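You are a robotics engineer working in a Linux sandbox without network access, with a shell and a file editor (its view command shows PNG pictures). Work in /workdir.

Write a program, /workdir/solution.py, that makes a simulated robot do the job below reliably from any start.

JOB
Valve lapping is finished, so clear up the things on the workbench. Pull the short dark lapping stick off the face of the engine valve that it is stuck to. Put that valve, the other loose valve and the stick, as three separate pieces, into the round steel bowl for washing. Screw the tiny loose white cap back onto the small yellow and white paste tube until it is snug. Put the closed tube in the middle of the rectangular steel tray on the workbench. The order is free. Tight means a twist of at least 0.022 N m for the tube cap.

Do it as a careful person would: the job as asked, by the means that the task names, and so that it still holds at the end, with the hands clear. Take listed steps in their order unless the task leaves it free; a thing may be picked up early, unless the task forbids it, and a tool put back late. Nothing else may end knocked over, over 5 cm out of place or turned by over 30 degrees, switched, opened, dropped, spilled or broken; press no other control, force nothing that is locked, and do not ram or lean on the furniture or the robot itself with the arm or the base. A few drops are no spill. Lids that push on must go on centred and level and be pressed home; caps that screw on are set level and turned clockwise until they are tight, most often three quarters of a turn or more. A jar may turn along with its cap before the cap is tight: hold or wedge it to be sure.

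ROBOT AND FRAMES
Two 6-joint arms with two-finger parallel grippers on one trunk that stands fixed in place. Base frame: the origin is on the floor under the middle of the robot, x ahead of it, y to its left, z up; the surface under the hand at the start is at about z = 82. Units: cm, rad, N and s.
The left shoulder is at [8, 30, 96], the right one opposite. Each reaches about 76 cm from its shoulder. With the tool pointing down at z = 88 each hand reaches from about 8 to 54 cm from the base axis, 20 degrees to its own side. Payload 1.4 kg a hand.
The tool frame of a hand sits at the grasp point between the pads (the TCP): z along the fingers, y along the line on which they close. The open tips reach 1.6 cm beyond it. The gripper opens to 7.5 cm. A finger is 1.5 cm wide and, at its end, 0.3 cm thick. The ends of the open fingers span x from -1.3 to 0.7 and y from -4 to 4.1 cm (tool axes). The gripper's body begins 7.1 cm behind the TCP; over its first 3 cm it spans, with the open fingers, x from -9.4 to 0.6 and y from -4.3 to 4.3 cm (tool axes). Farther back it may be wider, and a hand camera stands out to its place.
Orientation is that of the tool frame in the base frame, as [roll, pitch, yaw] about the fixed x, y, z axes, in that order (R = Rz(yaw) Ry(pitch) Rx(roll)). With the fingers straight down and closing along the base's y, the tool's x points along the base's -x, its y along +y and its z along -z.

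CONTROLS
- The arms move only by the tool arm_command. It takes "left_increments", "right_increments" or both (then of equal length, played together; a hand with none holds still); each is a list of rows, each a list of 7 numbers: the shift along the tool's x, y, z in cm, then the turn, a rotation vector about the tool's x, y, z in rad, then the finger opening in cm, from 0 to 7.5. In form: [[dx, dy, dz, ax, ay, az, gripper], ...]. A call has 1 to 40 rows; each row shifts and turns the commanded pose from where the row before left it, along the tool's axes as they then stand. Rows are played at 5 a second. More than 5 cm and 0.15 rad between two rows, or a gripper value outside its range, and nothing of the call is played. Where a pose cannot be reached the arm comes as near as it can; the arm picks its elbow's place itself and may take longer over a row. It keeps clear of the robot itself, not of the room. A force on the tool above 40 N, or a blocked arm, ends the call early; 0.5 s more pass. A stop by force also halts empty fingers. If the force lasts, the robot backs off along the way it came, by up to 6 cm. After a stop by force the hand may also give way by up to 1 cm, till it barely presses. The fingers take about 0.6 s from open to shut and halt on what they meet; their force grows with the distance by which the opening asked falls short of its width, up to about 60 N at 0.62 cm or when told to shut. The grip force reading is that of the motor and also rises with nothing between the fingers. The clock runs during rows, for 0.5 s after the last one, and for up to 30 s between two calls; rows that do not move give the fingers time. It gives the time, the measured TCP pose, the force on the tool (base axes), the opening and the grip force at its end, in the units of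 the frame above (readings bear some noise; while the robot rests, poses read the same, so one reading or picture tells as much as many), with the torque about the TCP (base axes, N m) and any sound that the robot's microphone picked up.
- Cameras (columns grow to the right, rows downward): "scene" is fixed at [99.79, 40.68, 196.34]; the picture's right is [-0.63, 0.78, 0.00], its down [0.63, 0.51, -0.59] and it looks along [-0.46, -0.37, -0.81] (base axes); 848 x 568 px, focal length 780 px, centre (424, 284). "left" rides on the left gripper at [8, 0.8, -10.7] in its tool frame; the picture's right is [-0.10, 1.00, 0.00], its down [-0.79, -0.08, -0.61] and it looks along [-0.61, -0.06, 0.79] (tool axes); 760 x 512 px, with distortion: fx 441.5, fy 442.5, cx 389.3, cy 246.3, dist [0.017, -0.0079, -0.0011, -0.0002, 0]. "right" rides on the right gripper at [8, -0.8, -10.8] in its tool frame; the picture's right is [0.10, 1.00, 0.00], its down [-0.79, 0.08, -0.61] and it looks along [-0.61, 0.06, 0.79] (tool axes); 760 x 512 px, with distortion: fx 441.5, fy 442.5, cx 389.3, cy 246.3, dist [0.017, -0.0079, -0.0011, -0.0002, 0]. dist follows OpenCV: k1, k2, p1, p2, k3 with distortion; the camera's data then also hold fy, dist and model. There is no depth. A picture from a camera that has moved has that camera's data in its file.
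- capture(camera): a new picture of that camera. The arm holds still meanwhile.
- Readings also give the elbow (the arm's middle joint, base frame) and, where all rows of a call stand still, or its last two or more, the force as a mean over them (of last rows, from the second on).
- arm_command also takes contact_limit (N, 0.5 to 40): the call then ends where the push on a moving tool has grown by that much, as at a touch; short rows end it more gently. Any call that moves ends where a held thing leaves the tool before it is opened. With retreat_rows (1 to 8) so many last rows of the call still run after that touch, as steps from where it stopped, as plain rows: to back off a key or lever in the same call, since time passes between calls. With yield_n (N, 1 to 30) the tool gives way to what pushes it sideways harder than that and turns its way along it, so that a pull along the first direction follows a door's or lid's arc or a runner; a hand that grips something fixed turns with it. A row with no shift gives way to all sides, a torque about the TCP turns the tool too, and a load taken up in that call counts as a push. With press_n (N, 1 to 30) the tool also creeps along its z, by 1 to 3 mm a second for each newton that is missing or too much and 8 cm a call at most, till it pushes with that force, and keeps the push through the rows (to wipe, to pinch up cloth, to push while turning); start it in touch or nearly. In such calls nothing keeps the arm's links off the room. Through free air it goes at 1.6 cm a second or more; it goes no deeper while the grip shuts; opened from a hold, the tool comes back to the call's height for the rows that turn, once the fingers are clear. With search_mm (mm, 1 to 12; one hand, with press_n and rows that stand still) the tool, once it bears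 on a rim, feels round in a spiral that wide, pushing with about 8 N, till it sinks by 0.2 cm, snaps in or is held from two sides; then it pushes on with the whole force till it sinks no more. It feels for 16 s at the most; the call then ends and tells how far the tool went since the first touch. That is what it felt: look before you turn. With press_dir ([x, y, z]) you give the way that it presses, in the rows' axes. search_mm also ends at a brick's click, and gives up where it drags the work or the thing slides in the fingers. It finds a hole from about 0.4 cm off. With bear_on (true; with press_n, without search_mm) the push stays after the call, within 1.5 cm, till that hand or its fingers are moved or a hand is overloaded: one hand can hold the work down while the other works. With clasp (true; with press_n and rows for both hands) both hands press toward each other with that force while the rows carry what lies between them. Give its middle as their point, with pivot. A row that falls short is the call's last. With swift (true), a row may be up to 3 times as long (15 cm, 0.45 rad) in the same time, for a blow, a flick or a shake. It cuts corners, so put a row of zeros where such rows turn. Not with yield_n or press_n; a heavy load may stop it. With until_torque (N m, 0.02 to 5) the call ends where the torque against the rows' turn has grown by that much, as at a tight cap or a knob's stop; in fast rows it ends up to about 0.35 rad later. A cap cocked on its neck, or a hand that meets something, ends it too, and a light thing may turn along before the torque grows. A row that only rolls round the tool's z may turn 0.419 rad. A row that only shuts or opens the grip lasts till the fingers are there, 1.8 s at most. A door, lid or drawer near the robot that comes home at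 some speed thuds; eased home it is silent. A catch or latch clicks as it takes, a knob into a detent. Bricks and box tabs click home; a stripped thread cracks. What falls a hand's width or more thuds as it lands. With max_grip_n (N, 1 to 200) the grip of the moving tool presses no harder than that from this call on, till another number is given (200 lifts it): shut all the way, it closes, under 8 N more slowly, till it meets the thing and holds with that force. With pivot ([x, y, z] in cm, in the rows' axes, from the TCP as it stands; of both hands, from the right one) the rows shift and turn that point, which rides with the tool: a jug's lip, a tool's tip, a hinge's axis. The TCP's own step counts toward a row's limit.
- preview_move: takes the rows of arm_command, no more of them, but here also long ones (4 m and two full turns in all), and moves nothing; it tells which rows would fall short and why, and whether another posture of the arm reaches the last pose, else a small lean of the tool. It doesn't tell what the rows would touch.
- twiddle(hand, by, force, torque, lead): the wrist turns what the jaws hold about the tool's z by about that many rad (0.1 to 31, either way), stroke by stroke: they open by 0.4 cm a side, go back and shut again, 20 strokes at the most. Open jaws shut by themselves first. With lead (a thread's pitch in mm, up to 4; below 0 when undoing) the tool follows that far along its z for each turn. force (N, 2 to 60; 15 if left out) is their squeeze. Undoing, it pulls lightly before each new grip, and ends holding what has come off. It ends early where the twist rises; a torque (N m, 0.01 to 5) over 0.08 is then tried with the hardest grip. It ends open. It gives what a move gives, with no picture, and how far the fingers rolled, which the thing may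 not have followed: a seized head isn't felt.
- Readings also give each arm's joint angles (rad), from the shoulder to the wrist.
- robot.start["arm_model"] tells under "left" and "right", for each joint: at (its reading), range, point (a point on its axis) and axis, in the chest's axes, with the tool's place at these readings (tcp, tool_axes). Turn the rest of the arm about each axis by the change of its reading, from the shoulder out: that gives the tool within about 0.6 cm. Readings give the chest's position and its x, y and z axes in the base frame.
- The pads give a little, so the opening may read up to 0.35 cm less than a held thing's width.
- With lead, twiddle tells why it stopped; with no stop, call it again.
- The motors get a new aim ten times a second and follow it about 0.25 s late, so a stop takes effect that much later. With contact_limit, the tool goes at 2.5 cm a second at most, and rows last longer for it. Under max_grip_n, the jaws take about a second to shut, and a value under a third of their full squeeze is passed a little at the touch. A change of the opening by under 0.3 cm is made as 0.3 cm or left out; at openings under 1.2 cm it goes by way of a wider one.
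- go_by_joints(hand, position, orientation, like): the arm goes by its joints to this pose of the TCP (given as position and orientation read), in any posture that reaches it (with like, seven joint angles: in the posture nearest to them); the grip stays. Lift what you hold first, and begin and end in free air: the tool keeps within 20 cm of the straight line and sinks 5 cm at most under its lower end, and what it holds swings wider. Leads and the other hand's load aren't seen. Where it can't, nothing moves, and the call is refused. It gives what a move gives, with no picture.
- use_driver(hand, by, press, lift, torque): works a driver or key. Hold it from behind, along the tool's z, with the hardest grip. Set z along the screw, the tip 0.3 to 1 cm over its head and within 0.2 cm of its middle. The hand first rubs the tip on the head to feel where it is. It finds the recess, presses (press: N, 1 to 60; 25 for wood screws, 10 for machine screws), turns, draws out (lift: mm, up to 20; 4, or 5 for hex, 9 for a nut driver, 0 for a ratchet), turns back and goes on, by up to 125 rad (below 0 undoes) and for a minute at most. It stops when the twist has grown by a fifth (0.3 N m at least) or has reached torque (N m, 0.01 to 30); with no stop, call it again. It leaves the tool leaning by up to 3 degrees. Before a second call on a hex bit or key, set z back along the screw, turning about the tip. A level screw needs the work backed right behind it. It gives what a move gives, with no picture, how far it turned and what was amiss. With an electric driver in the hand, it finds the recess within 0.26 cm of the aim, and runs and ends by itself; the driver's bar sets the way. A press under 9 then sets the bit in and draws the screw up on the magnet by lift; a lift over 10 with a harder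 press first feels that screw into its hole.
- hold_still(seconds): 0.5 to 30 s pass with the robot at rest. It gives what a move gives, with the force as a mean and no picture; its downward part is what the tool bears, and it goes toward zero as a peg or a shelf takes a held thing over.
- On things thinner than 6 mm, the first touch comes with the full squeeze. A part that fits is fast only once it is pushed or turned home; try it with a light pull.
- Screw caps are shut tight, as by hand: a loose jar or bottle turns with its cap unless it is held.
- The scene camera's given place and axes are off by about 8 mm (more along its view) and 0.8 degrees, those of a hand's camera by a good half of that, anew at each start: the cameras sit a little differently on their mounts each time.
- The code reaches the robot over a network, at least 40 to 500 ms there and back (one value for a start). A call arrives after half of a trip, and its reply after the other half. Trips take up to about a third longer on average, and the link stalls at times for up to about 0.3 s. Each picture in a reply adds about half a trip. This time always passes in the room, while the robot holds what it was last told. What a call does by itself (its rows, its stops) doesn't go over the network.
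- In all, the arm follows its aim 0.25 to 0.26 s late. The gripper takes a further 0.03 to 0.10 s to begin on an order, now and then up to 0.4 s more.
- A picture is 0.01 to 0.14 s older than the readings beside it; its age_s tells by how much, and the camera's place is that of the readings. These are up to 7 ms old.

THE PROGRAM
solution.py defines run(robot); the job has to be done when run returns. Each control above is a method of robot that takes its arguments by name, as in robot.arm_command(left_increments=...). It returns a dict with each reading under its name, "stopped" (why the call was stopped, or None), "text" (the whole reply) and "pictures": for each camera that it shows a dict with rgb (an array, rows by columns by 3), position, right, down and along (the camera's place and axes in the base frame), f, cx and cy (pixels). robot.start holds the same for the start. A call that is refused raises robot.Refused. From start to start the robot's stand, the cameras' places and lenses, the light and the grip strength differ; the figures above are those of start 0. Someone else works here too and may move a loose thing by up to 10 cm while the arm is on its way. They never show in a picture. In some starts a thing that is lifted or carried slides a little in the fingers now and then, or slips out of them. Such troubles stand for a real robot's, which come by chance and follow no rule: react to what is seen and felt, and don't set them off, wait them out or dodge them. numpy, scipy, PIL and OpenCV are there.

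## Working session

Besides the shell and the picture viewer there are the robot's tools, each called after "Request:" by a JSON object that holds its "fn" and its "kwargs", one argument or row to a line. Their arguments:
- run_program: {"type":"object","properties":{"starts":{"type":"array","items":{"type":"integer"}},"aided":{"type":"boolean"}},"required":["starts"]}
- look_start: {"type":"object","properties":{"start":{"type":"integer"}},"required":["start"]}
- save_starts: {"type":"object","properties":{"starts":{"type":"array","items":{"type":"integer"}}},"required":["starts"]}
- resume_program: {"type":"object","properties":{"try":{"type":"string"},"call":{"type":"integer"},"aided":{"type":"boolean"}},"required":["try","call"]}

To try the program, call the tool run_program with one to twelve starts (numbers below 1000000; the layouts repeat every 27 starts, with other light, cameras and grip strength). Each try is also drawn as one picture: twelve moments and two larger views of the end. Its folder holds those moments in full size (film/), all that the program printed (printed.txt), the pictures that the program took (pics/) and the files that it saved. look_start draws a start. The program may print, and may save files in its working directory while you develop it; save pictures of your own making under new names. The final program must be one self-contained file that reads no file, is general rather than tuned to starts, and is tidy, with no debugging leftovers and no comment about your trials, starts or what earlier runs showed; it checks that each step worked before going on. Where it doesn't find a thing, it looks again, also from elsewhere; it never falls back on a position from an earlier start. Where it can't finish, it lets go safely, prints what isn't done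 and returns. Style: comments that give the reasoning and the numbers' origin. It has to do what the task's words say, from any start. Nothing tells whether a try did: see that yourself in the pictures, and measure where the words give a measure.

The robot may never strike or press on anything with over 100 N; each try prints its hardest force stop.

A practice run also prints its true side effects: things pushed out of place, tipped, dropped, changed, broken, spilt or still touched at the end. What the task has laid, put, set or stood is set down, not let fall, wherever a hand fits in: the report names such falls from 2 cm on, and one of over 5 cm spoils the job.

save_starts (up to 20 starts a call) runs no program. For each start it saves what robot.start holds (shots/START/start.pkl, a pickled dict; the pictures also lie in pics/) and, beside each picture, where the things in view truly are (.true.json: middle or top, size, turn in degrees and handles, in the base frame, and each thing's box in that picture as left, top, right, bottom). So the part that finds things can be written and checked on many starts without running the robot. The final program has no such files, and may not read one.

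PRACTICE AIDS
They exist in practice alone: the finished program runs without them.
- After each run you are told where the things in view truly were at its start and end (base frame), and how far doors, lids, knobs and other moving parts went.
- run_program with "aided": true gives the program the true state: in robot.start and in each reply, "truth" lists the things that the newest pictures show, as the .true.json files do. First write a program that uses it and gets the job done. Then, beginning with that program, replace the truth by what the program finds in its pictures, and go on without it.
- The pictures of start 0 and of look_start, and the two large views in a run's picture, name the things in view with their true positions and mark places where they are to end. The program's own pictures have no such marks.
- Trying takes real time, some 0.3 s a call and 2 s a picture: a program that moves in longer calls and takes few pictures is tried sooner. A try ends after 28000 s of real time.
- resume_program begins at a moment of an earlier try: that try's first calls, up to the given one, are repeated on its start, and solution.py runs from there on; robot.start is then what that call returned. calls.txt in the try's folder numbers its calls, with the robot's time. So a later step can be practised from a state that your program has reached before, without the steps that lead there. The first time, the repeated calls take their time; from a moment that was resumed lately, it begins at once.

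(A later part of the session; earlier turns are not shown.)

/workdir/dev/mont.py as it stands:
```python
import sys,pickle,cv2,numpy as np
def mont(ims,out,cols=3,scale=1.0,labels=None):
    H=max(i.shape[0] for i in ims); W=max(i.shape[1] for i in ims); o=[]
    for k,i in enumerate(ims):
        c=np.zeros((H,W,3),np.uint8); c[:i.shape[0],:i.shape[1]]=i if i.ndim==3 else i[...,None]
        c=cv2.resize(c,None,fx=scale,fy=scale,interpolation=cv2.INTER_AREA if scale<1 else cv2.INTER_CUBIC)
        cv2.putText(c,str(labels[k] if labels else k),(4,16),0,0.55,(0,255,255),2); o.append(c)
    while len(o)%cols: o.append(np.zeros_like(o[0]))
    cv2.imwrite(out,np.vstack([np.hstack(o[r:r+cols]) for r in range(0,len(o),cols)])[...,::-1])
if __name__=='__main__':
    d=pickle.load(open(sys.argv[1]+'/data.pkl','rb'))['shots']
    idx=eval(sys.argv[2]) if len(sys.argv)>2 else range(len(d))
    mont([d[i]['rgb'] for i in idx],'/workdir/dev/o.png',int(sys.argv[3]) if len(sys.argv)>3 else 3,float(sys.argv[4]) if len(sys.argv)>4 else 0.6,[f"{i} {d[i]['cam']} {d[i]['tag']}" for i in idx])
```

```bash
cd /workdir; sed -n 1,360p src/d_job.py
```

```text
from c_motion import *  # BUILD: drop


# ---------------------------------------------------------------- the job

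# How each thing is taken: where along its axis, the opening to come down with, the squeeze
# in N and the width that the shut fingers then read. Tube and cap give, so they are held gently;
# the freed valve's thin stem has to bear the pull of the suction cup, so it gets the full squeeze.
GRIPS = {LOOSE_VALVE: (2.4, 2.4, 40, 0.4), FREED_VALVE: (2.4, 2.4, 200, 0.4), STICK: (-3.1, 2.6, 40, 0.7),
         PAIR: (-3.1, 2.6, 40, 0.7), TUBE: (-1.8, 4.6, 20, 2.7), CAP: (0.42, 3.2, 10, 1.41)}

# The least fits at which a thing counts as seen; they lie below what it scores in hand pictures.
GLIMPSED = 0.45  # from afar it fits by 0.55 or more
SEEN_HELD = 0.45  # between the fingers by 0.56 or more
SEEN_IN = 0.37  # in a vessel its edges score 0.43 to 0.65, and bare steel 0.35 at most

# Joint readings that turn each joint both ways and show both cameras the middle of the bench.
SURVEY = np.array([[0.3, 0.0, 1.8, 1.25, 1.6, 0.3], [0.35, 0.75, 0.9, 1.2, 1.7, -1.2],
                   [0.75, 0.3, 1.5, 1.05, 1.55, -1.1], [0.8, 0.4, 1.3, 1.35, 1.6, 0.65],
                   [0.75, 0.5, 1.3, 1.2, 1.55, 1.7], [0.45, 0.25, 1.95, 0.4, 0.9, 0.5]])
# Points to look at, a picture's free part apart, that cover all that the hands reach.
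SWEEP = [(x, y) for x in (34, 46, 58) for y in (-26, -9, 9, 26)]


class Missing(Setback):
    """A thing has been looked for all over the bench in vain."""


def rolled(T, up):
    """The pose of a round thing, turned about its axis so that its z is nearest to `up`."""
    y = unit(np.cross(up, T[:3, 0]))
    return pose(T[:3, 3], np.c_[T[:3, 0], y, np.cross(T[:3, 0], y)])


def about_x(angle, shift=0.0):
    return step([shift, 0, 0, angle, 0, 0])


def in_hand(tool):
    """The freedom of a held thing: it can slide and swivel between the pads, and little else."""
    return tool, np.array([0.3, 0.1, 0.3, 0.04, 0.1, 0.03])


class Job:
    def __init__(self, robot):
        self.link = Link(robot)
        self.left, self.right = self.arms = [Arm(self.link, side) for side in ("left", "right")]
        self.known = {}  # where each thing on the bench was last seen
        self.stowed = {BOWL: [], TRAY: []}  # what has been seen to lie in each vessel
        self.unchecked = set()  # what has left the fingers over its vessel and not been seen to lie well
        self.apart = False  # whether the stick is off its valve
        self.capped = False  # whether the cap sits on the tube, tight or not

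    def other(self, arm):
        return self.right if arm is self.left else self.left

    def besides(self, *shapes):
        return {shape: T for shape, T in self.known.items() if shape not in shapes}

    # ------------------------------------------------------------ looking

    def survey(self):
        """Calibrate both arms on the wood's grain, and get a first idea of where things are."""
        views = []
        for arm in self.arms[::-1]:
            for q in SURVEY:
                arm.swing(q, {})
                views.append(arm.view())
            arm.swing(arm.PARKED, {})
            if calibrate_mount(arm, [view for view in views if view.arm is arm]) < 0.7:  # a true fit gives 0.95
                raise Setback(f"the {arm.side} camera does not show its fingers clearly")
        for view in views:
            view.locate()
        if calibrate_arms(self.arms, views) < 200:  # a tenth of what the wood offers
            raise Setback("too few marks on the bench top agree")
        for shape in (BOWL, TRAY, TUBE, PAIR, LOOSE_VALVE, CAP):
            T, fit = search(shape, views, self.known)
            if fit > GLIMPSED:
                self.known[shape] = T

    def notice(self, shape, views, guess=None):
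        """Search near views for a thing, and remember where it is.

        A thing fits by 0.75 or more, in shade or half hidden by 0.58; parts of other things fit
        by up to 0.69. So the farther it is from its last place, the better it has to fit."""
        last = self.known.get(shape)
        T, fit = search(shape, views, self.besides(shape), last if guess is None else guess)
        way = np.inf if T is None or last is None else np.linalg.norm(middle_of(shape, T) - middle_of(shape, last))
        seen = fit > np.interp(way, (10, 25), (0.55, 0.71))
        if seen:
            self.known[shape] = T
        return seen

    def outlined(self, shape, views):
        """Whether a thing's edges show where it has just been seen; the hand's shade spoils its colours."""
        T, fit = fit_lying(shape, self.known[shape], views)
        seen = fit > 0.42  # 0.49 or more where it lies, 0.36 at most on bare wood
        if seen:
            self.known[shape] = T
        return seen

    def look_at(self, point, far, side=0.0):
        """A steep view from about `far` with the point in its upper half, which the fingers leave
        free. `side` is the turn of the hand that is preferred."""
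        sight = unit(np.array([-0.39, 0, 0.92]))  # in the tool frame, 15 degrees over the camera's axis
        aim = np.array([8, 0, -10.7]) + far * sight
        for arm in sorted(self.arms, key=lambda arm: 25 * (arm.load is not None) - arm.mirror * point[1]):
            ahead = np.arctan2(*(point - arm.points[0])[1::-1])
            options = []
            for turn, tilt in itertools.product(np.arange(-1.95, 2, 0.65), np.arange(-0.2, 0.75, 0.1)):
                R = downward(ahead, tilt) @ rot([0, 0, turn])
                options.append((0.25 * abs(turn - side) + np.arccos(-R[2] @ sight), pose(point - R @ aim, R)))
            tool = self.choose(arm, options, arm.hull(), self.known, 2.5, 1.5)
            if tool is not None:
                self.go(arm, tool)
                return [arm.view()]
        return []

    def find(self, shape):
        """Look where a thing was last seen, then all over the bench, nearest places first."""
        def look_closely(T):
            return self.notice(shape, self.look_at(middle_of(shape, T), 30 if isinstance(shape, Vessel) else 23), T)

        if shape in self.known and look_closely(self.known[shape]):
            return
        last = middle_of(shape, self.known[shape])[:2] if shape in self.known else np.mean(SWEEP, axis=0)
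        for spot in [last] + sorted(SWEEP, key=lambda spot: np.linalg.norm(spot - last)):
            T, fit = search(shape, self.look_at(np.r_[spot, BENCH], 32), self.besides(shape))
            if fit > GLIMPSED and look_closely(T):
                return
        self.known.pop(shape, None)
        raise Missing(f"the {shape.name} is nowhere to be seen")

    def seen_in(self, vessel, shape):
        """The pose of a thing that is meant to be in a vessel, beside those put in before."""
        for side in (-2, 2, 0):  # a hand turned aside brings its camera farthest over the near wall
            views = self.look_at(self.known[vessel][:3, 3], 28, side)
            if not self.notice(vessel, views):
                self.find(vessel)
                continue
            look_into(vessel, self.known[vessel], views[0])
            # The two valves pass for each other; the stick goes first since it is the plainest.
            pieces = sorted(self.stowed[vessel] + [shape], key=lambda piece: piece is not STICK)
            found = {piece: on_floor(piece, vessel, self.known[vessel], views[0]) for piece in pieces}
            if all(fit > SEEN_IN for _, fit in found.values()):
                return found[shape][0]
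        self.unchecked.discard(shape)
        raise Setback(f"the {shape.name} is not seen in the {vessel.name}")

    def measure(self, things):
        """Fit things (shape, pose, freedom, holder) to both hand cameras' views, and bring the right
        arm's calibration into line with the left one's. Returns the poses and how well they fit."""
        views = [arm.view() for arm in self.arms]
        poses, fits, shift = fit_outlines([thing[:2] for thing in things], [thing[2] for thing in things], views,
                                          [self.arms.index(thing[3]) for thing in things])
        if min(fits) > SEEN_HELD:
            self.right.shift_calibration(shift)
        return poses, fits

    def measure_loads(self):
        """See how the things sit in the fingers now; they may have slid."""
        arms = [arm for arm in self.arms if arm.load is not None]
        for arm in arms:
            arm.check_hold()
        poses, fits = self.measure([(arm.load, arm.tool @ arm.grip, in_hand(arm.tool), arm) for arm in arms])
        for arm, fit in zip(arms, fits):
            if fit <= SEEN_HELD:
                raise Setback(f"the {arm.load.name} is not seen clearly in the {arm.side} hand")
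        for arm, T in zip(arms, poses):
            arm.grip = inv(arm.tool) @ T

    # ------------------------------------------------------------ planning

    def choose(self, arm, options, hull, things, wanted=0.8, least=0.15, also=lambda tool: True):
        """The cheapest of (cost, tool pose) that is in reach and clear; a narrow gap costs extra."""
        if not options:
            return None
        costs, tools = zip(*options)
        free = room(np.array([apply(tool, hull) for tool in tools]), things)
        for k in np.argsort(costs + np.maximum(wanted - free, 0)):
            if free[k] > least and arm.reach(tools[k]) is not None and also(tools[k]):
                return tools[k]
        return None

    def grasp_for(self, arm, shape, T, any_way=False):
        """The tool pose for taking a lying thing as the next step needs it, or just anyhow."""
        along, opening, _, width = GRIPS[shape]
        spot, floor = apply(T, [along, 0, 0]), apply(T, shape.hull)[:, 2].min()
        if abs(T[2, 0]) > 0.5:  # the cap on one of its faces
            ahead = np.arctan2(*(spot - arm.points[0])[1::-1])
            yaws = [(0.1 * abs(yaw), ahead + yaw) for yaw in np.arange(-1.8, 1.81, 0.3)]
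        else:  # for the other hand, the nozzle has to point to the camera's side and the stem away from it
            needed = {} if any_way else {TUBE: [np.pi], PAIR: [0]}
            yaws = [(0, heading_of(T) + turn) for turn in needed.get(shape, [0, np.pi])]
        if not any_way and (shape is TUBE or T[2, 0] > 0.5):  # screwing needs tube and cap held straight
            tilts, leans = [0], [0]
        else:
            tilts = (-0.65, -0.35, 0, 0.35, 0.65) if shape is CAP else (-0.2, 0, 0.18, 0.35, 0.5)
            leans = (0, -0.15, 0.15)
        options = []
        for (cost, yaw), tilt, lean in itertools.product(yaws, tilts, leans):
            R = downward(yaw, tilt, lean)
            if shape is CAP:  # its top toward the hand, as far as may be
                cost += 4 * (1 + R[:, 2] @ T[:3, 0])
            else:  # the bowl is so far out that the hand gets there tilted: take its pieces tilted, too
                cost += abs(tilt - 0.35 * (shape is not TUBE and not any_way))
            aim = spot + 0.6 * R[2, 0] * R[:, 0]  # toward the lower corner of the fingertips
            lowest = (hand_hull(width if lean == 0 else opening) @ R[2]).min()
            depth = (floor + 0.18 - lowest - aim[2]) / -R[2, 2]  # the fingertips just clear what it lies on
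            if depth < (1.6 if shape is CAP else 1.42):  # they end at 1.6, and have to pass a stem's middle
                options.append((cost + 3 * abs(lean), pose(aim - depth * R[:, 2], R)))
        return self.choose(arm, options, hand_hull(opening), self.besides(shape),
                           also=lambda tool: arm.before(tool) is not None)

    def put_for(self, arm, spots, floor, yaws, also=lambda T: True):
        """The tool pose for setting the load down with its middle over one of (cost, x, y)."""
        shape, hull = arm.load, arm.hull(arm.width + 1.2)
        resting = middle_of(shape, shape.rest)[2]
        tilts, leans = np.arange(-0.7 if shape is CAP else -0.2, 0.71, 0.1), np.arange(-0.45, 0.5, 0.15)
        options = []
        for (own, yaw), tilt, lean in itertools.product(yaws, tilts, leans):
            R = downward(yaw, tilt, lean)
            middle, z = R @ middle_of(shape, arm.grip), floor + 0.15 - (hull @ R[2]).min()
            fall = z + middle[2] - floor - resting  # how far its middle sinks once it is let go
            own += 0.5 * abs(lean) + fall + 20 * max(fall - 1.5, 0)
            if shape is CAP:  # as nearly upright as may be
                own -= 5 * R[2] @ arm.grip[:3, 0]
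            options += [(own + cost, pose([x - middle[0], y - middle[1], z], R)) for cost, x, y in spots]
        options = sorted(options, key=lambda option: option[0])[:3000]
        return self.choose(arm, options, hull, self.known, also=lambda tool: also(tool @ arm.grip))

    def free_spots(self, x, y, radius):
        """Places on the bench round (x, y), by their distance, with nothing within a radius."""
        grid = bench_grid((35, 47), (y - 12, y + 13), 3, BENCH + 0.5).reshape(-1, 3)
        gaps = [other.beyond_rim(apply(inv(T), grid)) for other, T in self.known.items()]
        free = np.min(gaps + [np.full(len(grid), radius)], axis=0)
        cost = 0.04 * np.hypot(grid[:, 0] - x, grid[:, 1] - y) + 0.5 * np.maximum(radius - free, 0)
        return [(cost[k], *grid[k, :2]) for k in np.argsort(cost)[:6]]

    def vessel_pose(self, arm, vessel, aside):
        """The tool pose for setting the load down in a vessel, `aside` from its middle."""
        centre = self.known[vessel][:3, 3]
        out = unit((centre - arm.points[0]) * [1, 1, 0])
        ahead = np.arctan2(out[1], out[0])
        # Pieces in the bowl lie side by side, so they keep to one direction.
        yaws = np.arange(-0.2, 0.21, 0.1) if vessel is BOWL else np.arange(-1.8, 1.81, 0.3)
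        spots = [(0.5 * abs(shift) + abs(aside - across), *(centre + shift * out + across * np.cross(UP, out))[:2])
                 for shift in (0, -0.6, 0.6, -1.2) for across in {aside, 0.7 * aside}]
        floor = BENCH + vessel.floor + 0.2  # this far out, the hand's height is known to about that
        tool = self.put_for(arm, spots, floor, [(0.05 * abs(yaw), ahead + yaw) for yaw in yaws])
        if tool is None:
            raise Setback(f"the {arm.side} hand cannot reach into the {vessel.name}")
        return tool

    # ------------------------------------------------------------ handling

    def park(self, arm):
        """Out of the other arm's way; a load waits low over the bench, where a slip does no harm."""
        if arm.load is None:
            if np.abs(arm.q - arm.PARKED).max() > 0.15:
                arm.swing(arm.PARKED, self.known)
        elif arm.mirror * arm.tool[1, 3] < 17:
            yaws = [(0.1 * abs(yaw), yaw) for yaw in np.arange(-1.2, 1.3, 0.4)]
            tool = self.put_for(arm, self.free_spots(38, arm.mirror * 30, 6), BENCH, yaws)
            if tool is None:
                raise Setback(f"the {arm.side} hand finds no place to wait")
            arm.travel(raised(tool, 2), self.known)

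    def go(self, arm, tool):
        self.park(self.other(arm))
        arm.travel(tool, self.known)

    def shut_on(self, arm, shape, T):
        """Shut the fingers on a thing at T; their width tells whether they have it."""
        _, opening, force, width = GRIPS[shape]
        arm.fingers(0, max_grip_n=force)
        if not abs(arm.width - width) < 0.2 + 0.15 * width:
            arm.fingers(opening)
            raise Setback(f"the {arm.side} hand missed the {shape.name}")
        grip = inv(arm.tool) @ T
        grip[1, 3] = 0  # the pads draw it to their middle
        arm.load, arm.load_width = shape, arm.width
        arm.grip = rolled(grip, [1, 0, 0] if shape is CAP else [0, 0, -1])
        self.known.pop(shape, None)

    def take(self, arm, shape, any_way=False):
        """Pick a thing up. It is looked at from just above and again between the fingers,
        since it may have been moved while the hand was on its way."""
        if arm.load is shape:
            return
        if self.other(arm).load is shape:
            self.lay_ready(self.other(arm), arm)
        self.free_hand(arm)
        sure = shape in self.known
        for count in range(6):
            if not sure:
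                self.find(shape)
            grasp = self.grasp_for(arm, shape, self.known[shape], any_way)
            if grasp is None:
                if any_way:
                    break
                self.bring_within_reach(arm, shape)
                continue
            arm.opening = GRIPS[shape][1]
            self.go(arm, arm.before(grasp))
            was, views = self.known[shape], [arm.view()]
            sure = self.notice(shape, views) or (count > 0 and self.outlined(shape, views))
            if not sure or distance(was, self.known[shape]) > 1.2:
                continue
            grasp = self.known[shape] @ inv(was) @ grasp
            arm.settle(raised(grasp, 2.4), 0.25)
            arm.line(grasp, 0.5)
            sure = self.outlined(shape, [arm.view()])
            if not sure:
                arm.line(raised(arm.tool, 4))
                continue
            self.shut_on(arm, shape, self.known[shape])
            arm.line(raised(arm.tool, 2.5), 0.8)
            arm.check_hold()
            return
        raise Setback(f"the {arm.side} hand gets no hold of the {shape.name}")

    def set_down(self, arm, tool, height):
        """From above, lower the load to a tool pose, let go and come back up.

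        The fingers open just 0.6 cm a side, so that they push no neighbour away."""
        arm.settle(raised(tool, 1.0), 0.3)
        arm.line(tool, 0.4)
        arm.check_hold()
        arm.fingers(arm.width + 1.2)
        self.note_release(arm)
        arm.follow([raised(tool, 0.7), raised(tool, 1.5)])
        arm.line(raised(tool, height))

    def note_release(self, arm):
        """Note where the load will have come to lie, now that it has left the fingers."""
        shape, T = arm.load, arm.tool @ arm.grip
        vessel = TRAY if shape is TUBE else BOWL
        if vessel in self.known and vessel.beyond_rim(apply(inv(self.known[vessel]), middle_of(shape, T))) < 1:
            self.unchecked.add(shape)
        else:
            self.known[shape] = at_rest(shape, T)
        arm.load = None

    def lay_on_bench(self, arm, y, also=lambda T: True):
        """Set the load down on a free spot near y, in a resting pose that `also` accepts."""
        shape = arm.load
        yaws = [(0.05 * abs(yaw), yaw) for yaw in np.arange(-3, 3.1, 0.3)]
        tool = self.put_for(arm, self.free_spots(39, y, 6.5), BENCH, yaws, lambda T: also(at_rest(shape, T)))
        if tool is None:
            raise Setback(f"there is no place for the {shape.name} on the bench")
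        self.go(arm, raised(tool, 3))
        self.set_down(arm, tool, 4.5)

    def free_hand(self, arm):
        if arm.load is not None:
            self.lay_on_bench(arm, 10 * arm.mirror)

    def lay_ready(self, carrier, taker):
        """Lay the carrier's load where the taker gets the hold on it that it needs."""
```

```bash
cd /workdir; sed -n 360,700p src/d_job.py
```

```text
        """Lay the carrier's load where the taker gets the hold on it that it needs."""
        shape = carrier.load
        self.lay_on_bench(carrier, 3 * taker.mirror, lambda T: self.grasp_for(taker, shape, T) is not None)

    def bring_within_reach(self, taker, shape):
        """Have either hand lay a thing anew that the taker cannot get the right hold on."""
        for carrier in (taker, self.other(taker)):
            if self.grasp_for(carrier, shape, self.known[shape], True) is not None:
                self.take(carrier, shape, True)
                self.lay_ready(carrier, taker)
                return
        self.find(shape)

    def put_into(self, arm, vessel, aside):
        """Set the load down in a vessel, after a look from above at where that now is."""
        height, sure = vessel.height + 2.5, vessel in self.known
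        for _ in range(4):
            if not sure:
                self.find(vessel)
            was, tool = self.known[vessel], self.vessel_pose(arm, vessel, aside)
            self.go(arm, raised(tool, height))
            arm.check_hold()
            sure = self.notice(vessel, [arm.view()])
            shift = (self.known[vessel] - was)[:3, 3]
            if sure and np.linalg.norm(shift) < 1.2:
                self.set_down(arm, pose(shift) @ tool, height)
                return
        raise Setback(f"the {vessel.name} is not where it was seen")

    def take_from(self, vessel, arm, shape):
        """Pick a thing up from a vessel's floor, if the fingers get at it there."""
        T = self.seen_in(vessel, shape)
        grasp = self.grasp_for(arm, shape, T, any_way=True)
        if grasp is not None:
            arm.opening = GRIPS[shape][1]
            self.go(arm, raised(grasp, vessel.height + 2.5))
            arm.settle(raised(grasp, 2.4), 0.25)
            arm.line(grasp, 0.5)
            self.shut_on(arm, shape, T)
            self.unchecked.discard(shape)
            arm.line(raised(arm.tool, 2.5), 0.8)

    def stow(self, arm, shape, vessel, aside=0.0):
        """Put a thing into a vessel and see that it lies there. A piece that has slipped into the
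        bowl stays in it; a tube that has slipped into the tray or lies amiss is set down anew."""
        if shape not in self.unchecked:
            self.take(arm, shape, any_way=shape is TUBE)
        elif vessel is TRAY:
            self.take_from(vessel, arm, shape)
        if arm.load is shape:
            self.put_into(arm, vessel, aside)
        T = self.seen_in(vessel, shape)
        off = np.linalg.norm((middle_of(shape, T) - self.known[vessel][:3, 3])[:2])
        if vessel is TRAY and off > 1.5:  # about half the tube's width
            raise Setback(f"the {shape.name} lies {off:.1f} cm from the middle of the {vessel.name}")
        self.unchecked.discard(shape)
        self.stowed[vessel].append(shape)

    # ------------------------------------------------------------ the stick and its valve

    # The hands lean 50 degrees each to its own side, so that their bodies pass each other.
    # The right one takes the stem deep between its pads: the cup may let go at its first touch.
    LEAN = np.radians(50)
    STEM_GRIP = about_x(2 * LEAN) @ pose([2.4, 0, 0.2], downward(0))

    def separate(self):
        """Pull the stick off its valve, unless a fall has parted them."""
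        if not self.apart:
            try:
                self.take(self.left, PAIR)
            except Missing:
                self.find(STICK)
                self.find(FREED_VALVE)
            else:
                self.present_valve()
                self.pull_off()
            self.apart = True
        if self.right.load is FREED_VALVE:  # only the left hand reaches the bowl
            self.lay_ready(self.right, self.left)

    def stem_grip(self, back=0.0):
        """The right tool's pose on the stem of the valve that the left hand presents, or `back` short of it."""
        return self.left.tool @ self.left.grip @ self.STEM_GRIP @ pose([0, 0, -back])

    def present_valve(self):
        """Hold the stick level where both hands have room, and bring the right hand up to the valve.
        The lowest such place is preferred, in case a piece falls as the cup lets go."""
        left, right = self.left, self.right
        options = []
        for x, y, z, yaw in itertools.product((36, 39, 42), (-8, -4, 0, 4, 8), (4.5, 6, 8), (-0.25, 0, 0.25)):
            T = pose([x, y, BENCH + z], rot(yaw * UP))
            options.append((0.03 * np.hypot(x - 39, y) + 0.15 * z + abs(yaw), T @ about_x(-self.LEAN) @ inv(left.grip)))

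        def right_fits(tool):
            second = tool @ left.grip @ self.STEM_GRIP
            return right.reach(second) is not None and room(apply(second, hand_hull(3.0)), self.known) > 1.2

        tool = self.choose(left, options, left.hull(), self.known, 2, 1.2, right_fits)
        if tool is None:
            raise Setback("there is no room for both hands")
        self.go(left, tool)
        left.settle(tool, 0.3)
        left.check_hold()
        right.opening = 3.0
        right.travel(self.stem_grip(6), self.known)

    def pull_off(self):
        """Take the stem with the right hand and draw it straight away from the stick."""
        left, right = self.left, self.right
        try:
            for back in (2.5, 0):
                right.settle(self.stem_grip(back), 0.25)
                self.measure_loads()
            right.settle(self.stem_grip(), (0.3, 0.05, 0.3))
            self.shut_on(right, FREED_VALVE, left.tool @ left.grip)
            self.draw_apart()
            left.load = STICK
            self.measure_loads()  # had either only slid in the fingers, it would not be seen where it was taken
        except Setback:
            if "pop" not in self.link.sounds:  # then they are still one thing, for one hand to keep
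                keeper = left if left.holds() else right
                self.other(keeper).let_go(3.0)
                keeper.load = PAIR if keeper.holds() else None
            raise
        finally:
            right.back_off(4)

    def draw_apart(self):
        """Pull ever harder along the stick, until the hands have truly moved 2.5 cm apart."""
        left, right = self.left, self.right
        along, first = (left.tool @ left.grip)[:3, 0], right.tool
        start = (right.tool - left.tool)[:3, 3] @ along
        for reach in (3.5, 6.5, 9.5):  # the two arms in series pull with about 2.5 N for each cm
            right.follow([pose(way * along) @ first for way in np.arange(reach - 3, reach + 0.1, 0.5)])
            if (right.tool - left.tool)[:3, 3] @ along - start > 2.5:
                return
        right.line(first)
        raise Setback("the stick does not come off")

    # ------------------------------------------------------------ the tube and its cap

    # The tube is held nozzle up, leaning 20 degrees toward the left arm.
    TUBE_HOLD = pose([34, 3, 95.5], rot([0, 0, np.radians(30)]) @ rot([np.radians(-20), 0, 0])
                     @ np.array([[0, -1, 0], [0, 0, -1], [1, 0, 0.0]]))
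    # Turns of the left hand about the nozzle: a stroke's start and end, which keep it clear
    # of the right hand, and where both cameras see cap and nozzle.
    FIRST, LOOK, LAST = np.radians([-125, -175, -260])
    CAP_GRIP = pose([0, 0, 1.78], np.array([[0, 0, 1], [0, 1, 0], [-1, 0, 0.0]]))

    def over_nozzle(self, turn, height):
        """The left tool's pose with the cap's mouth at a height over the nozzle's tip."""
        grip = self.left.grip if self.left.load is CAP else self.CAP_GRIP
        return self.right.tool @ self.right.grip @ about_x(turn, height) @ inv(grip)

    def move_cap(self, start, end):
        """Move the left hand along and about the nozzle, between two (turn, height)."""
        count = int(max(abs(end[0] - start[0]) / 0.12, abs(end[1] - start[1]) / 0.4)) + 2
        self.left.follow([self.over_nozzle(*way) for way in np.linspace(start, end, count)])

    def take_cap(self):
        """Take the cap with its mouth away from the hand. One that has fallen over is first
        righted by quarter turns: taken with the hand tilted one way, set down tilted the other."""
        for _ in range(6):
            self.take(self.left, CAP)
            if self.left.grip[2, 0] < -0.97:
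                return
            self.lay_on_bench(self.left, 8)
        raise Setback("the cap does not stand up")

    def close_tube(self):
        """The right hand holds the tube against the twist while the left one screws the cap on."""
        left, right = self.left, self.right
        if not self.capped:
            try:
                self.take_cap()
            except Missing:
                self.capped = True  # it may have been left on the nozzle, which is looked at next
        self.take(right, TUBE)
        self.go(right, self.TUBE_HOLD @ inv(right.grip))
        right.settle(self.TUBE_HOLD @ inv(right.grip), 0.4)
        right.check_hold()
        if self.capped:
            left.opening = 2.8
        left.travel(self.over_nozzle(self.LOOK, 4), self.known)
        try:
            if not self.capped:
                self.bring_cap()
                self.catch_thread(0.3)
            elif (depth := self.cap_depth()) < 0.38:  # then it may only be resting on the nozzle
                self.grip_cap(depth)
                self.catch_thread(-depth)
            self.tighten_cap()
        finally:
            if self.capped:
                left.let_go(2.8)
            left.back_off(4)

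    def bring_cap(self):
        """Bring the cap level over the nozzle, guided by both cameras."""
        for height in (1.3, 0.6):
            self.left.settle(self.over_nozzle(self.LOOK, height), 0.2)
            self.measure_loads()
        self.move_cap((self.LOOK, 0.6), (self.FIRST, 0.6))
        self.left.settle(self.over_nozzle(self.FIRST, 0.3), (0.1, 0.1, 0.25))

    def grip_cap(self, depth):
        """Take hold of the cap on the nozzle, at the start of a stroke."""
        left, right = self.left, self.right
        self.move_cap((self.LOOK, 1.2), (self.FIRST, 1.2))
        left.settle(self.over_nozzle(self.FIRST, -depth), (0.15, 0.12, 0.2))
        self.shut_on(left, CAP, right.tool @ right.grip @ about_x(self.FIRST, -depth))
        left.grip = self.CAP_GRIP

    def leave_cap(self, turn, depth):
        """Let go of the cap on the nozzle, and lift the fingers off it before they turn back."""
        self.left.let_go(2.8)
        self.move_cap((turn, -depth), (self.LAST, 1.2))
        self.move_cap((self.LAST, 1.2), (self.LOOK, 1.2))

    def catch_thread(self, height):
        """Press the cap on, give it a first stroke, and pull lightly to feel that the thread holds it."""
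        left, right = self.left, self.right
        self.capped = True  # should it leave the fingers now, it stays on the nozzle
        # The cap seats 0.2 cm down; a command 0.9 cm past that presses it with about 3 N.
        self.move_cap((self.FIRST, height), (self.FIRST, -1.1))
        self.move_cap((self.FIRST, -0.9), (self.LAST, -0.9))
        self.move_cap((self.LAST, -0.9), (self.LAST, 0.9))
        left.check_hold()
        if (inv(right.tool @ right.grip) @ left.tool @ left.grip)[0, 3] > 0.3:
            self.capped = False
            raise Setback("the cap has not caught the thread")
        left.line(self.over_nozzle(self.LAST, -0.27))
        self.leave_cap(self.LAST, 0.27)

    def cap_depth(self):
        """How far the cap's mouth is below the nozzle's tip."""
        right = self.right
        self.left.settle(self.over_nozzle(self.LOOK, 1.2), 0.3)
        right.check_hold()
        tube = right.tool @ right.grip
        on_nozzle = tube, np.array([0.2, 0.15, 0.15, 0.001, 0.03, 0.03])
        (tube, cap), fits = self.measure([(TUBE, tube, in_hand(right.tool), right),
                                          (CAP, tube @ about_x(0, -0.38), on_nozzle, right)])
        if min(fits) <= SEEN_HELD:
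            self.capped = False
            raise Setback("the cap is not seen clearly on the tube")
        right.grip = inv(right.tool) @ tube
        return -(inv(tube) @ cap)[0, 3]

    def turn_cap(self, depth):
        """Give the cap one clockwise stroke. Returns how far the fingers turned on it."""
        self.grip_cap(depth)
        first = self.left.tool
        try:
            self.move_cap((self.FIRST, -depth - 0.1), (self.LAST, -depth - 0.3))
        except Setback:
            if self.left.holds():  # otherwise the pads have just slid off the cap, which its thread holds
                raise
        turned = np.linalg.norm(turn_of(self.left.tool @ inv(first)))
        self.leave_cap(self.FIRST - turned, depth)
        return turned

    def tighten_cap(self):
        """Turn the cap in strokes until it is down and the pads slip on it.

        Squeezing with 10 N they slip at about 0.1 N m: well over the 0.022 N m asked for,
        and too little to strip the thread. A free cap sinks 0.13 cm in 3.8 rad and seats
        about 0.55 cm deep; the depth is measured to some 0.02 cm."""
        turned, depth, earlier = 0.0, self.cap_depth(), []
        for _ in range(10):
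            earlier.append((turned, depth))
            turned += self.turn_cap(depth)
            depth = self.cap_depth()
            if depth > 0.42 and any(turned - then > 3.8 and depth - was < 0.05 for then, was in earlier):
                return
        raise Setback("the cap does not get tight")

    # ------------------------------------------------------------ setbacks

    def recover(self, afresh):
        """Note what has left the fingers and lift the hands clear; `afresh` also empties them."""
        if "pop" in self.link.sounds:  # the suction cup has let go
            self.apart = True
            self.known.pop(PAIR, None)
        for arm in self.arms:
            if arm.load is PAIR and self.apart:
                arm.load = STICK
            if arm.load is not None and not arm.holds():
                self.note_release(arm)
        for arm in self.arms:
            points = apply(arm.tool, arm.hull())
            in_vessel = any(vessel.beyond_rim(apply(inv(T), arm.tool[:3, 3])) < 0
                            for vessel, T in self.known.items() if vessel in self.stowed)
            lift = BENCH + (7.5 if in_vessel else 2.5) - points[:, 2].min()
            if lift > 0.5:
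                arm.line(raised(arm.tool, lift))
        if afresh:
            for arm in self.arms:
                self.free_hand(arm)

    def attempt(self, step, *arguments):
        """Try a step until it works. Every other new try starts from the things on the bench."""
        for count in range(5):
            try:
                if count:
                    self.recover(afresh=count % 2 == 0)
                step(*arguments)
                return True
            except Setback as setback:
                print(f"Setback: {setback}.")
        return False

    def finish(self):
        """Set down whatever is still held, and take both hands out of the way."""
        self.recover(afresh=True)
        for arm in self.arms:
            self.park(arm)


def run(robot):
    job = Job(robot)
    left, right = job.arms
    if not job.attempt(job.survey):
        print("Not done: anything; the cameras could not be calibrated.")
        return
    # The pieces go 2.2 cm apart, so that they lie side by side on the bowl's floor.
    done = {"the loose valve into the bowl": job.attempt(job.stow, left, LOOSE_VALVE, BOWL, 2.2)}
    apart = done["the stick off its valve"] = job.attempt(job.separate)
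    done["the stick into the bowl"] = apart and job.attempt(job.stow, left, STICK, BOWL, 0.0)
    done["the freed valve into the bowl"] = apart and job.attempt(job.stow, left, FREED_VALVE, BOWL, -2.2)
    closed = done["the cap tight on the tube"] = job.attempt(job.close_tube)
    done["the closed tube in the middle of the tray"] = closed and job.attempt(job.stow, right, TUBE, TRAY)
    done["the hands clear"] = job.attempt(job.finish)
    left_over = [step for step, worked in done.items() if not worked]
    print("Not done: " + "; ".join(left_over) + "." if left_over else "The job is done.")
```

```bash
cd /workdir; cat dev/t61.py; echo ------; cat dev/t62.py; echo ------; cat dev/t63.py; echo -----; cat dev/exp.py; ls runs | tail -20
```

```text
import sys; sys.path.insert(0,'/workdir/dev'); from exp import *
np.set_printoptions(precision=3,suppress=True,linewidth=200)
def f(job):
    L=job.left; rec=job.link.robot; old=rec.old
    def snap(tag):
        r=rec.capture(camera='left'); p=r['pictures']['left']; g=cv2.cvtColor(p['rgb'],cv2.COLOR_RGB2GRAY).astype(np.float32)[40:260,60:700]
        v=View(p,L,L.q,L.width); ref.append(g); print(tag,'tool',v.tool[:3,3],'q',v.q,'shift',np.array(cv2.phaseCorrelate(ref[0],g)[0]).round(1))
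    ref=[]; start=L.q; aim=L.commanded
    for row in old[100-1][1]['left_increments']: aim=aim@step(np.array(row[:6])); print('row q',L.inverse(aim,start,-.3))
    r=job.link.command(**old[100-1][1]); L.commanded=aim; print(r['text'][:300])
    for k in range(4): snap('t%d'%k)
    rec.hold_still(seconds=3); snap('3s')
    L.send([L.commanded]*2); snap('zero rows')
    T=L.tool; L.line(raised(T,-1)); snap('down 1'); L.line(T); snap('back'); L.line(pose([-3,0,0])@T); snap('in 3'); L.line(T); snap('back')
------
import sys; sys.path.insert(0,'/workdir/dev'); from exp import *
from mont import mont
np.set_printoptions(precision=2,suppress=True,linewidth=200)
run=sys.argv[1]; st,c=pickle.load(open(f'/workdir/runs/{run}/rec.pkl','rb')); job,rec=offline('032_start124',99); L=job.left; ims=[]; names=[]
times={int(l.split()[0]):l.split()[1] for l in open(f'/workdir/runs/{run}/calls.txt') if l[0].isdigit()}
for i,(n,k,r) in enumerate(c):
    if i<99 or n!='capture': continue
    p=r['pictures']['left']; v=View(p,L,np.array([.19,1,.6,1,1.4,0]),.4); pairs=apply(job.known[BOWL],BOWL.outline(None)); e=blur(v.edges*v.layers[...,3:],2); cam=v.camera.copy(); best=[]
    for a in np.arange(-15,15,.25):
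        for b in np.arange(-2,2.1,.5):
            v.camera=cam@pose(R=rot(np.radians([a,b,0]))); best.append((edge_score(v,e,pairs[None])[0],a,b))
    print(i+1,times.get(i+1,times.get(i+1-99)),'age',p.get('age_s'),np.array(max(best)))
    ims.append(p['rgb'][:300,100:720]); names.append(str(i+1))
mont(ims,'/workdir/dev/o.png',5,.48,names)
------
import sys; sys.path.insert(0,'/workdir/dev'); from exp import *
np.set_printoptions(precision=2,suppress=True,linewidth=200)
st,c=pickle.load(open(f'/workdir/runs/035_start124/rec.pkl','rb')); job,rec=offline('032_start124',99); L=job.left
for i,(n,k,r) in enumerate(c):
    if i<97: continue
    t=[t for t in r.get('truth',[]) if t['name']=='intake valve']
    T=read_tool(r,'left') if 'left_position' in r else read_camera(r['pictures']['left'])@inv(L.given_mount)
    print(i+1,n[:4],'read',T[:3,3],'true',[v for k,v in t[0].items() if 'mid' in k] if t else None,r.get('left_joint angles',''),r.get('left_elbow',''))
print(c[100][2]['truth'][0]); print({k:v for k,v in c[100][2].items() if k not in('truth','pictures')})
-----
import sys,pickle,traceback; sys.path.insert(0,'/workdir/dev')
import prog,trace_run; from prog import *
SHAPES={s.name:s for s in vars(prog).values() if isinstance(s,(Rod,Vessel))}
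def restore(job,run,n):
    st=pickle.load(open(f'/workdir/runs/{run}/states.pkl','rb'))[n]; job.known={SHAPES[k]:T for k,T in st['known'].items()}
    if 'flags' in st: job.apart,job.capped,job.link.sounds,sw,un=st['flags']; job.stowed={SHAPES[k]:[SHAPES[x] for x in v] for k,v in sw.items()}; job.unchecked={SHAPES[x] for x in un}
    for a,d in zip(job.arms,st['arms']): vars(a).update(d); a.load=SHAPES.get(d['load'])
def offline(run,n,live=None):
    "a Job in the state before call n+1 of a run; its robot replays the record, or is live"
    rec=trace_run.Rec(live,f'/workdir/runs/{run}',n if live else 10**6); rec.calls=list(rec.old[:n]); rec.hook=lambda *a:None
    job=Job(rec); rec.job=job; restore(job,run,n); job.link.reply=[r for c,k,r in rec.calls if c!='capture'][-1]
    return job,rec
def resume(run,n,f):
    def go(robot):
        job,rec=offline(run,n,robot); out=open('log.txt','w'); trace_run.instrument(vars(prog),rec,out)
        try: f(job)
        except Exception: print(traceback.format_exc().splitlines()[-1]); print(traceback.format_exc(),file=out)
        finally: pickle.dump((rec.start,rec.calls),open('rec.pkl','wb')); rec.keep(); pickle.dump(rec.states,open('states.pkl','wb')); out.close()
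    return go
032_start121
032_start122
032_start123
032_start124
032_start125
032_start126
032_start127
032_start128
032_start129
033_start540
033_start541
033_start542
033_start543
033_start544
033_start545
033_start546
033_start547
033_start548
033_start549
035_start124
```

```bash
cd /workdir; sed -i "s/if 'mid' in k/if 'centre' in k/" dev/t63.py; python3 dev/t63.py; cat runs/035_start124/calls.txt | tail -20; cat runs/035_start124/printed.txt | head -40; python3 dev/t62.py 035_start124
```

```text
98 arm_ read [37.67  5.92 83.3 ] true [[38.0, 4.1, 82.8]] [0.67, 0.553, 0.0, 1.696, 0.688, 1.733, 0.461] [18.49, 20.08, 118.5]
99 arm_ read [37.81  5.81 85.81] true [[38.2, 4.1, 85.2]] [0.668, 0.525, 0.0, 1.635, 0.778, 1.731, 0.461] [17.9, 20.6, 118.8]
100 arm_ read [61.72 16.61 92.06] true [[64.0, 15.4, 96.8]] [0.192, 1.019, 0.0, 0.588, 1.014, 1.415, -0.019] [30.0, 25.3, 109.8]
101 capt read [62.05 16.45 92.47] true [[64.1, 15.4, 96.9]]  
102 capt read [62.26 16.46 92.8 ] true [[64.0, 15.4, 96.5]]  
103 capt read [62.23 16.47 92.75] true [[63.6, 15.5, 95.7]]  
104 capt read [62.25 16.47 92.77] true [[63.3, 15.6, 95.0]]  
105 hold read [62.1  16.53 92.46] true [[62.0, 15.9, 92.6]] [0.192, 1.019, 0.0, 0.581, 1.002, 1.415, -0.019] [30.01, 25.31, 109.92]
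106 capt read [62.09 16.51 92.48] true [[62.0, 15.9, 92.6]]  
107 arm_ read [62.09 16.53 92.45] true [[62.0, 15.9, 92.6]] [0.192, 1.019, 0.0, 0.581, 1.002, 1.415, -0.019] [30.01, 25.31, 109.92]
108 capt read [62.09 16.51 92.47] true [[62.0, 15.9, 92.6]]  
109 arm_ read [61.9  16.58 91.63] true [[61.8, 15.9, 91.6]] [0.192, 0.974, 0.0, 0.7, 0.922, 1.415, -0.019] [29.39, 25.4, 110.8]
110 capt read [61.94 16.5  91.78] true [[62.0, 15.9, 92.1]]  
111 arm_ read [62.13 16.44 92.41] true [[62.2, 15.8, 92.7]] [0.194, 0.99, 0.0, 0.642, 0.956, 1.415, -0.019] [29.61, 25.41, 110.5]
112 capt read [62.13 16.41 92.42] true [[62.2, 15.8, 92.7]]  
113 arm_ read [59.36 16.52 92.87] true [[58.1, 16.3, 90.5]] [0.204, 0.791, 0.0, 0.988, 0.801, 1.428, -0.01] [26.3, 25.8, 114.61]
114 capt read [59.16 16.54 92.58] true [[58.0, 16.3, 90.5]]  
115 arm_ read [61.93 16.72 92.02] true [[63.5, 15.7, 94.7]] [0.19, 1.016, 0.0, 0.6, 0.997, 1.414, -0.021] [30.01, 25.39, 109.89]
116 capt read [61.86 16.68 91.78] true [[63.5, 15.7, 94.7]]  
{'name': 'intake valve', 'centre': [64.1, 15.4, 96.9], 'size': [2.5, 2.5, 6.8], 'yaw': -104.0, 'tilt': 105, 'foot_top_z': [94.7, 99.1]}
{'stopped': None, 'text': 'taken', 'taken': ''}
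97 246.6 s capture
98 248.6 s arm_command
99 250.1 s arm_command
100 253.6 s arm_command
101 253.7 s capture
102 253.9 s capture
103 254.1 s capture
104 254.2 s capture
105 257.9 s hold_still
106 258.1 s capture
107 259.1 s arm_command
108 259.2 s capture
109 260.4 s arm_command
110 260.5 s capture
111 261.4 s arm_command
112 261.5 s capture
113 262.8 s arm_command
114 262.9 s capture
115 264.0 s arm_command
116 264.1 s capture
row q [0.653 0.541 1.591 0.792 1.715 0.442]
row q [0.636 0.549 1.556 0.798 1.704 0.425]
row q [0.614 0.56  1.508 0.807 1.689 0.403]
row q [0.585 0.575 1.445 0.82  1.67  0.373]
row q [0.544 0.609 1.357 0.836 1.643 0.332]
row q [0.493 0.66  1.248 0.857 1.609 0.281]
row q [0.439 0.715 1.131 0.879 1.573 0.226]
row q [0.384 0.771 1.013 0.902 1.537 0.171]
row q [0.334 0.822 0.904 0.923 1.503 0.12 ]
row q [0.29  0.866 0.81  0.941 1.474 0.076]
row q [0.254 0.919 0.733 0.955 1.45  0.04 ]
row q [0.227 0.961 0.674 0.967 1.432 0.013]
row q [ 0.207  0.992  0.632  0.975  1.419 -0.007]
row q [ 0.192  1.016  0.598  0.981  1.409 -0.023]
time: 253.6
left_position: [61.72, 16.61, 92.06]
left_orientation: [-2.997, 0.523, 2.927]
left_wrist_force: [-2.8, -0.1, -0.4]
left_ft_torque: [0.04, 0.09, 0.13]
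left_width: 0.35
left_grasp_force: 60.1
left_joint angles: [0.192, 1.019, 0.0, 0.588, 1.014, 1.415, -0.019]
left_elbow: [30.0, 25.3, 109.8
t0 tool [63.027 13.008 93.797] q [ 0.193  1.017  0.582  1.002  1.414 -0.02 ] shift [0.  0.5]
t1 tool [63.222 13.009 94.154] q [ 0.193  1.016  0.575  0.999  1.414 -0.02 ] shift [-0.1  3.4]
t2 tool [63.198 13.023 94.1  ] q [ 0.192  1.016  0.576  0.999  1.414 -0.02 ] shift [ 0.3 13.5]
t3 tool [63.209 13.021 94.117] q [ 0.192  1.016  0.575  1.     1.413 -0.02 ] shift [ 0.3 22.4]
3s tool [63.071 13.07  93.815] q [ 0.192  1.017  0.582  1.001  1.414 -0.02 ] shift [-0.9  1.6]
zero rows tool [63.07  13.071 93.801] q [ 0.192  1.017  0.582  1.001  1.414 -0.02 ] shift [-0.7  1.7]
down 1 tool [62.925 13.067 93.133] q [ 0.193  0.974  0.695  0.924  1.414 -0.02 ] shift [-3.3  1.2]
back tool [63.102 12.964 93.787] q [ 0.194  0.988  0.644  0.954  1.414 -0.02 ] shift [-1.2  1. ]
in 3 tool [60.198 13.204 93.975] q [ 0.205  0.789  0.999  0.799  1.426 -0.011] shift [-0.9  0.7]
back tool [62.872 13.251 93.07 ] q [ 0.19   1.022  0.595  1.002  1.412 -0.022] shift [-0.8 32.4]
101 253.7 age 0.047 [  0.19 -12.75   1.  ]
102 253.9 age 0.047 [  0.19 -11.     0.  ]
103 254.1 age 0.036 [ 0.24 -8.5   2.  ]
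104 254.2 age 0.039 [ 0.27 -6.25 -1.  ]
106 258.1 age 0.019 [0.25 1.25 0.  ]
108 259.2 age 0.021 [ 0.25  1.75 -1.5 ]
110 260.5 age 0.042 [0.28 2.   0.5 ]
112 261.5 age 0.04 [ 0.26  0.75 -0.5 ]
114 262.9 age 0.041 [ 0.32 12.25  0.5 ]
116 264.1 age 0.042 [ 0.28 -8.5  -1.  ]
```

```bash
cd /workdir; sed -n 1,200p src/a_core.py
```

```text
"""Clear the workbench after valve lapping.

The fingers and hand cameras lie several degrees from where they are read, and the cap has to
meet its nozzle within 2 mm and 3 degrees. So both arms are first calibrated on the grain of the
bench top; from then on all poses are true ones. Things are found by fitting their shapes to the
hand pictures, and are looked at again just before they are touched.

The left hand alone reaches the bowl and the right hand alone the tray. Both together pull the
stick off its valve and screw the cap on. Each step checks its result and raises a Setback if it
fails; it is then tried anew from the state that is seen and felt.

Units are cm, rad and N. Poses are 4 x 4 matrices in the base frame.
"""
import itertools

import cv2
import numpy as np
from scipy.optimize import least_squares
from scipy.spatial.transform import Rotation

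BENCH = 82.0  # given height of the bench top; the calibration makes it exact by definition
UP = np.array([0.0, 0.0, 1.0])


# ---------------------------------------------------------------- geometry (cm, rad)

def rot(vector):
    return cv2.Rodrigues(np.asarray(vector, float))[0]


def turn_of(R):
    return Rotation.from_matrix(R[:3, :3]).as_rotvec()


def pose(place=(0, 0, 0), R=np.eye(3)):
    T = np.eye(4)
    T[:3, :3], T[:3, 3] = R, place
    return T


def step(x):
    """The pose reached by the shift x[:3] and the turn x[3:]."""
    return pose(x[:3], rot(x[3:6]))


def inv(T):
    return pose(-T[:3, :3].T @ T[:3, 3], T[:3, :3].T)


def apply(T, points):
    return np.asarray(points, float) @ T[:3, :3].T + T[:3, 3]


def unit(v):
    return v / np.linalg.norm(v, axis=-1, keepdims=True)


def axes(*columns):
    """The rotation nearest to three rounded axes."""
    return Rotation.from_matrix(np.array(columns).T).as_matrix()


def read_tool(reply, side):
    return pose(reply[side + "_position"],
                Rotation.from_euler("xyz", reply[side + "_orientation"]).as_matrix())


def read_camera(picture):
    return pose(picture["position"], axes(picture["right"], picture["down"], picture["along"]))


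# ---------------------------------------------------------------- the arms' kinematics

JOINTS = [0, 1, 3, 4, 5, 6]  # the third of the seven listed joints has no range


class Kinematics:
    """One arm's model, and what has to be added to its readings to get the true poses."""

    # Spread expected of: joint zeros, shift and tilt of the arm's foot, shift and turn of
    # the camera against where the fingers' outline puts it.
    SPREAD = np.repeat([0.04, 0.04, 0.5, 0.015, 0.25, 0.01], 3)

    def __init__(self, start, side):
        model = start["arm_model"][side]
        chest = pose(start["chest position"], axes(*start["chest axes"]))
        self.side = side
        self.mirror = 1 if side == "left" else -1
        self.at = np.array(model["at"])[JOINTS]
        self.low, self.high = np.array(model["range"])[JOINTS].T
        self.points = apply(chest, np.array(model["point"])[JOINTS])
        self.axes = unit(np.array(model["axis"])[JOINTS]) @ chest[:3, :3].T
        self.tool_at = chest @ pose(model["tcp"], axes(*model["tool_axes"]))
        self.given_mount = inv(read_tool(start, side)) @ read_camera(start["pictures"][side])
        self.mount = self.given_mount  # the camera as seen from the fingers
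        self.errors = np.zeros(18)

    def forward(self, q, with_jacobian=False):
        T, points, directions = np.eye(4), [], []
        for point, axis, angle in zip(self.points, self.axes, q - self.at):
            points.append(apply(T, point))
            directions.append(T[:3, :3] @ axis)
            R = rot(axis * angle)
            T = T @ pose(point - R @ point, R)
        T = T @ self.tool_at
        if not with_jacobian:
            return T
        return T, np.c_[np.cross(directions, T[:3, 3] - np.array(points)), directions].T

    def inverse(self, goal, q, margin=0.0):
        """Joint angles near q at which the tool reads `goal`, or None."""
        weight = np.repeat([1.0, 15.0], 3)  # a radian counts as the hand's length
        for _ in range(30):
            T, jacobian = self.forward(q, True)
            miss = np.r_[goal[:3, 3] - T[:3, 3], turn_of(goal @ inv(T))] * weight
            if np.linalg.norm(miss) < 0.005:
                return q
            jacobian = jacobian * weight[:, None]
            change = np.linalg.solve(jacobian.T @ jacobian + 0.3 * np.eye(6), jacobian.T @ miss)
            change *= min(1.0, 0.5 / np.abs(change).max())
            q = np.clip(q + change, self.low + margin, self.high - margin)
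        return None

    def correction(self, q, errors):
        """(before, after) such that the true camera is before @ read tool @ after."""
        foot = pose(self.points[0])
        before = (foot @ step(errors[6:12]) @ inv(foot)
                  @ self.forward(q + errors[:6]) @ inv(self.forward(q)))
        return before, self.mount @ step(errors[12:])

    def true_tool(self, q, read=None):
        before, after = self.correction(q, self.errors)
        return before @ (self.forward(q) if read is None else read) @ after @ inv(self.mount)

    def true_inverse(self, goal, q, margin=0.0):
        """Joint readings at which the fingers truly are at `goal`, or None."""
        foot = pose(self.points[0])
        aim = (foot @ inv(step(self.errors[6:12])) @ inv(foot) @ goal
               @ self.mount @ inv(step(self.errors[12:])) @ inv(self.mount))
        q = self.inverse(aim, q + self.errors[:6], margin)
        return None if q is None else q - self.errors[:6]


# ---------------------------------------------------------------- pictures

# Corners of a finger, measured in hand pictures: (x, y beyond its pad, z) in the tool frame.
FINGER_FRONT = np.array([[0.587, -0.039, 1.552], [0.613, 0.213, 1.656], [0.594, 0.321, 1.359],
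                         [0.587, 0.695, -0.757], [0.597, 0.827, -1.272], [0.602, 2.168, -4.533]])
FINGER_BACK = np.array([[-0.673, -0.025, 1.516], [-3.629, 0.073, -2.087]])
FINGER_PLATE = np.array([[0.606, -3.1, -6.243], [0.588, -1.137, -6.23]])  # on one finger only


def on_finger(corners, opening, sign):
    return (np.asarray(corners) + [0, opening / 2, 0]) * [1, sign, 1]


def sample(image, uv):
    """The image's values at the pixels uv (any shape; remap wants rows under 32768 long)."""
    count = uv[..., 0].size
    rows = np.zeros((count // 1024 + 1, 1024, 2), np.float32)
    rows.reshape(-1, 2)[:count] = uv.reshape(-1, 2)
    values = cv2.remap(image, rows, None, cv2.INTER_LINEAR, borderMode=cv2.BORDER_REPLICATE)
    return values.reshape(-1, *image.shape[2:])[:count].reshape(uv.shape[:-1] + image.shape[2:])


def in_parts(function, rows, count):
    """function(rows), worked out a few rows at a time to spare memory."""
    return np.concatenate([function(rows[start:start + count]) for start in range(0, len(rows), count)])


def blur(image, sigma):
    return cv2.GaussianBlur(image, (0, 0), sigma)


class View:
    """A hand picture with the pose that it was taken from."""

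    def __init__(self, picture, arm, q, opening):
        self.arm, self.opening = arm, opening
        self.read = read_camera(picture) @ inv(arm.given_mount)
        exact = arm.inverse(self.read, q)  # the picture's pose is newer than the last readings
        self.q = q if exact is None else exact
        self.focal = np.array([picture["f"], picture.get("fy", picture["f"])])
        self.centre = np.array([picture["cx"], picture["cy"]])
        self.dist = np.array(picture.get("dist", np.zeros(5)), float)
        self.size = np.array(picture["rgb"].shape[1::-1])
        # Logarithms turn exposure, colour cast and shade into offsets. Red over blue tells
        # wood from all that is grey; green over blue tells the tube's yellow.
        log = np.log(blur(picture["rgb"].astype(np.float32), 0.8) + 10)
        warmth, green = (blur(log[..., k] - log[..., 2], 0.8) for k in (0, 1))
        self.layers = np.dstack([warmth, log.mean(axis=2), green, np.zeros_like(green)])
        self.edges = edge_map(self.layers[..., :2] * np.float32([2, 1]))
        self.locate()

    def locate(self):
        """Take over the arm's present calibration. The last layer marks what the hand leaves free."""
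        self.tool = self.arm.true_tool(self.q, self.read)
        self.camera = self.tool @ self.arm.mount
        self.layers[2:-2, 2:-2, 3] = self.unblocked()[2:-2, 2:-2]
```

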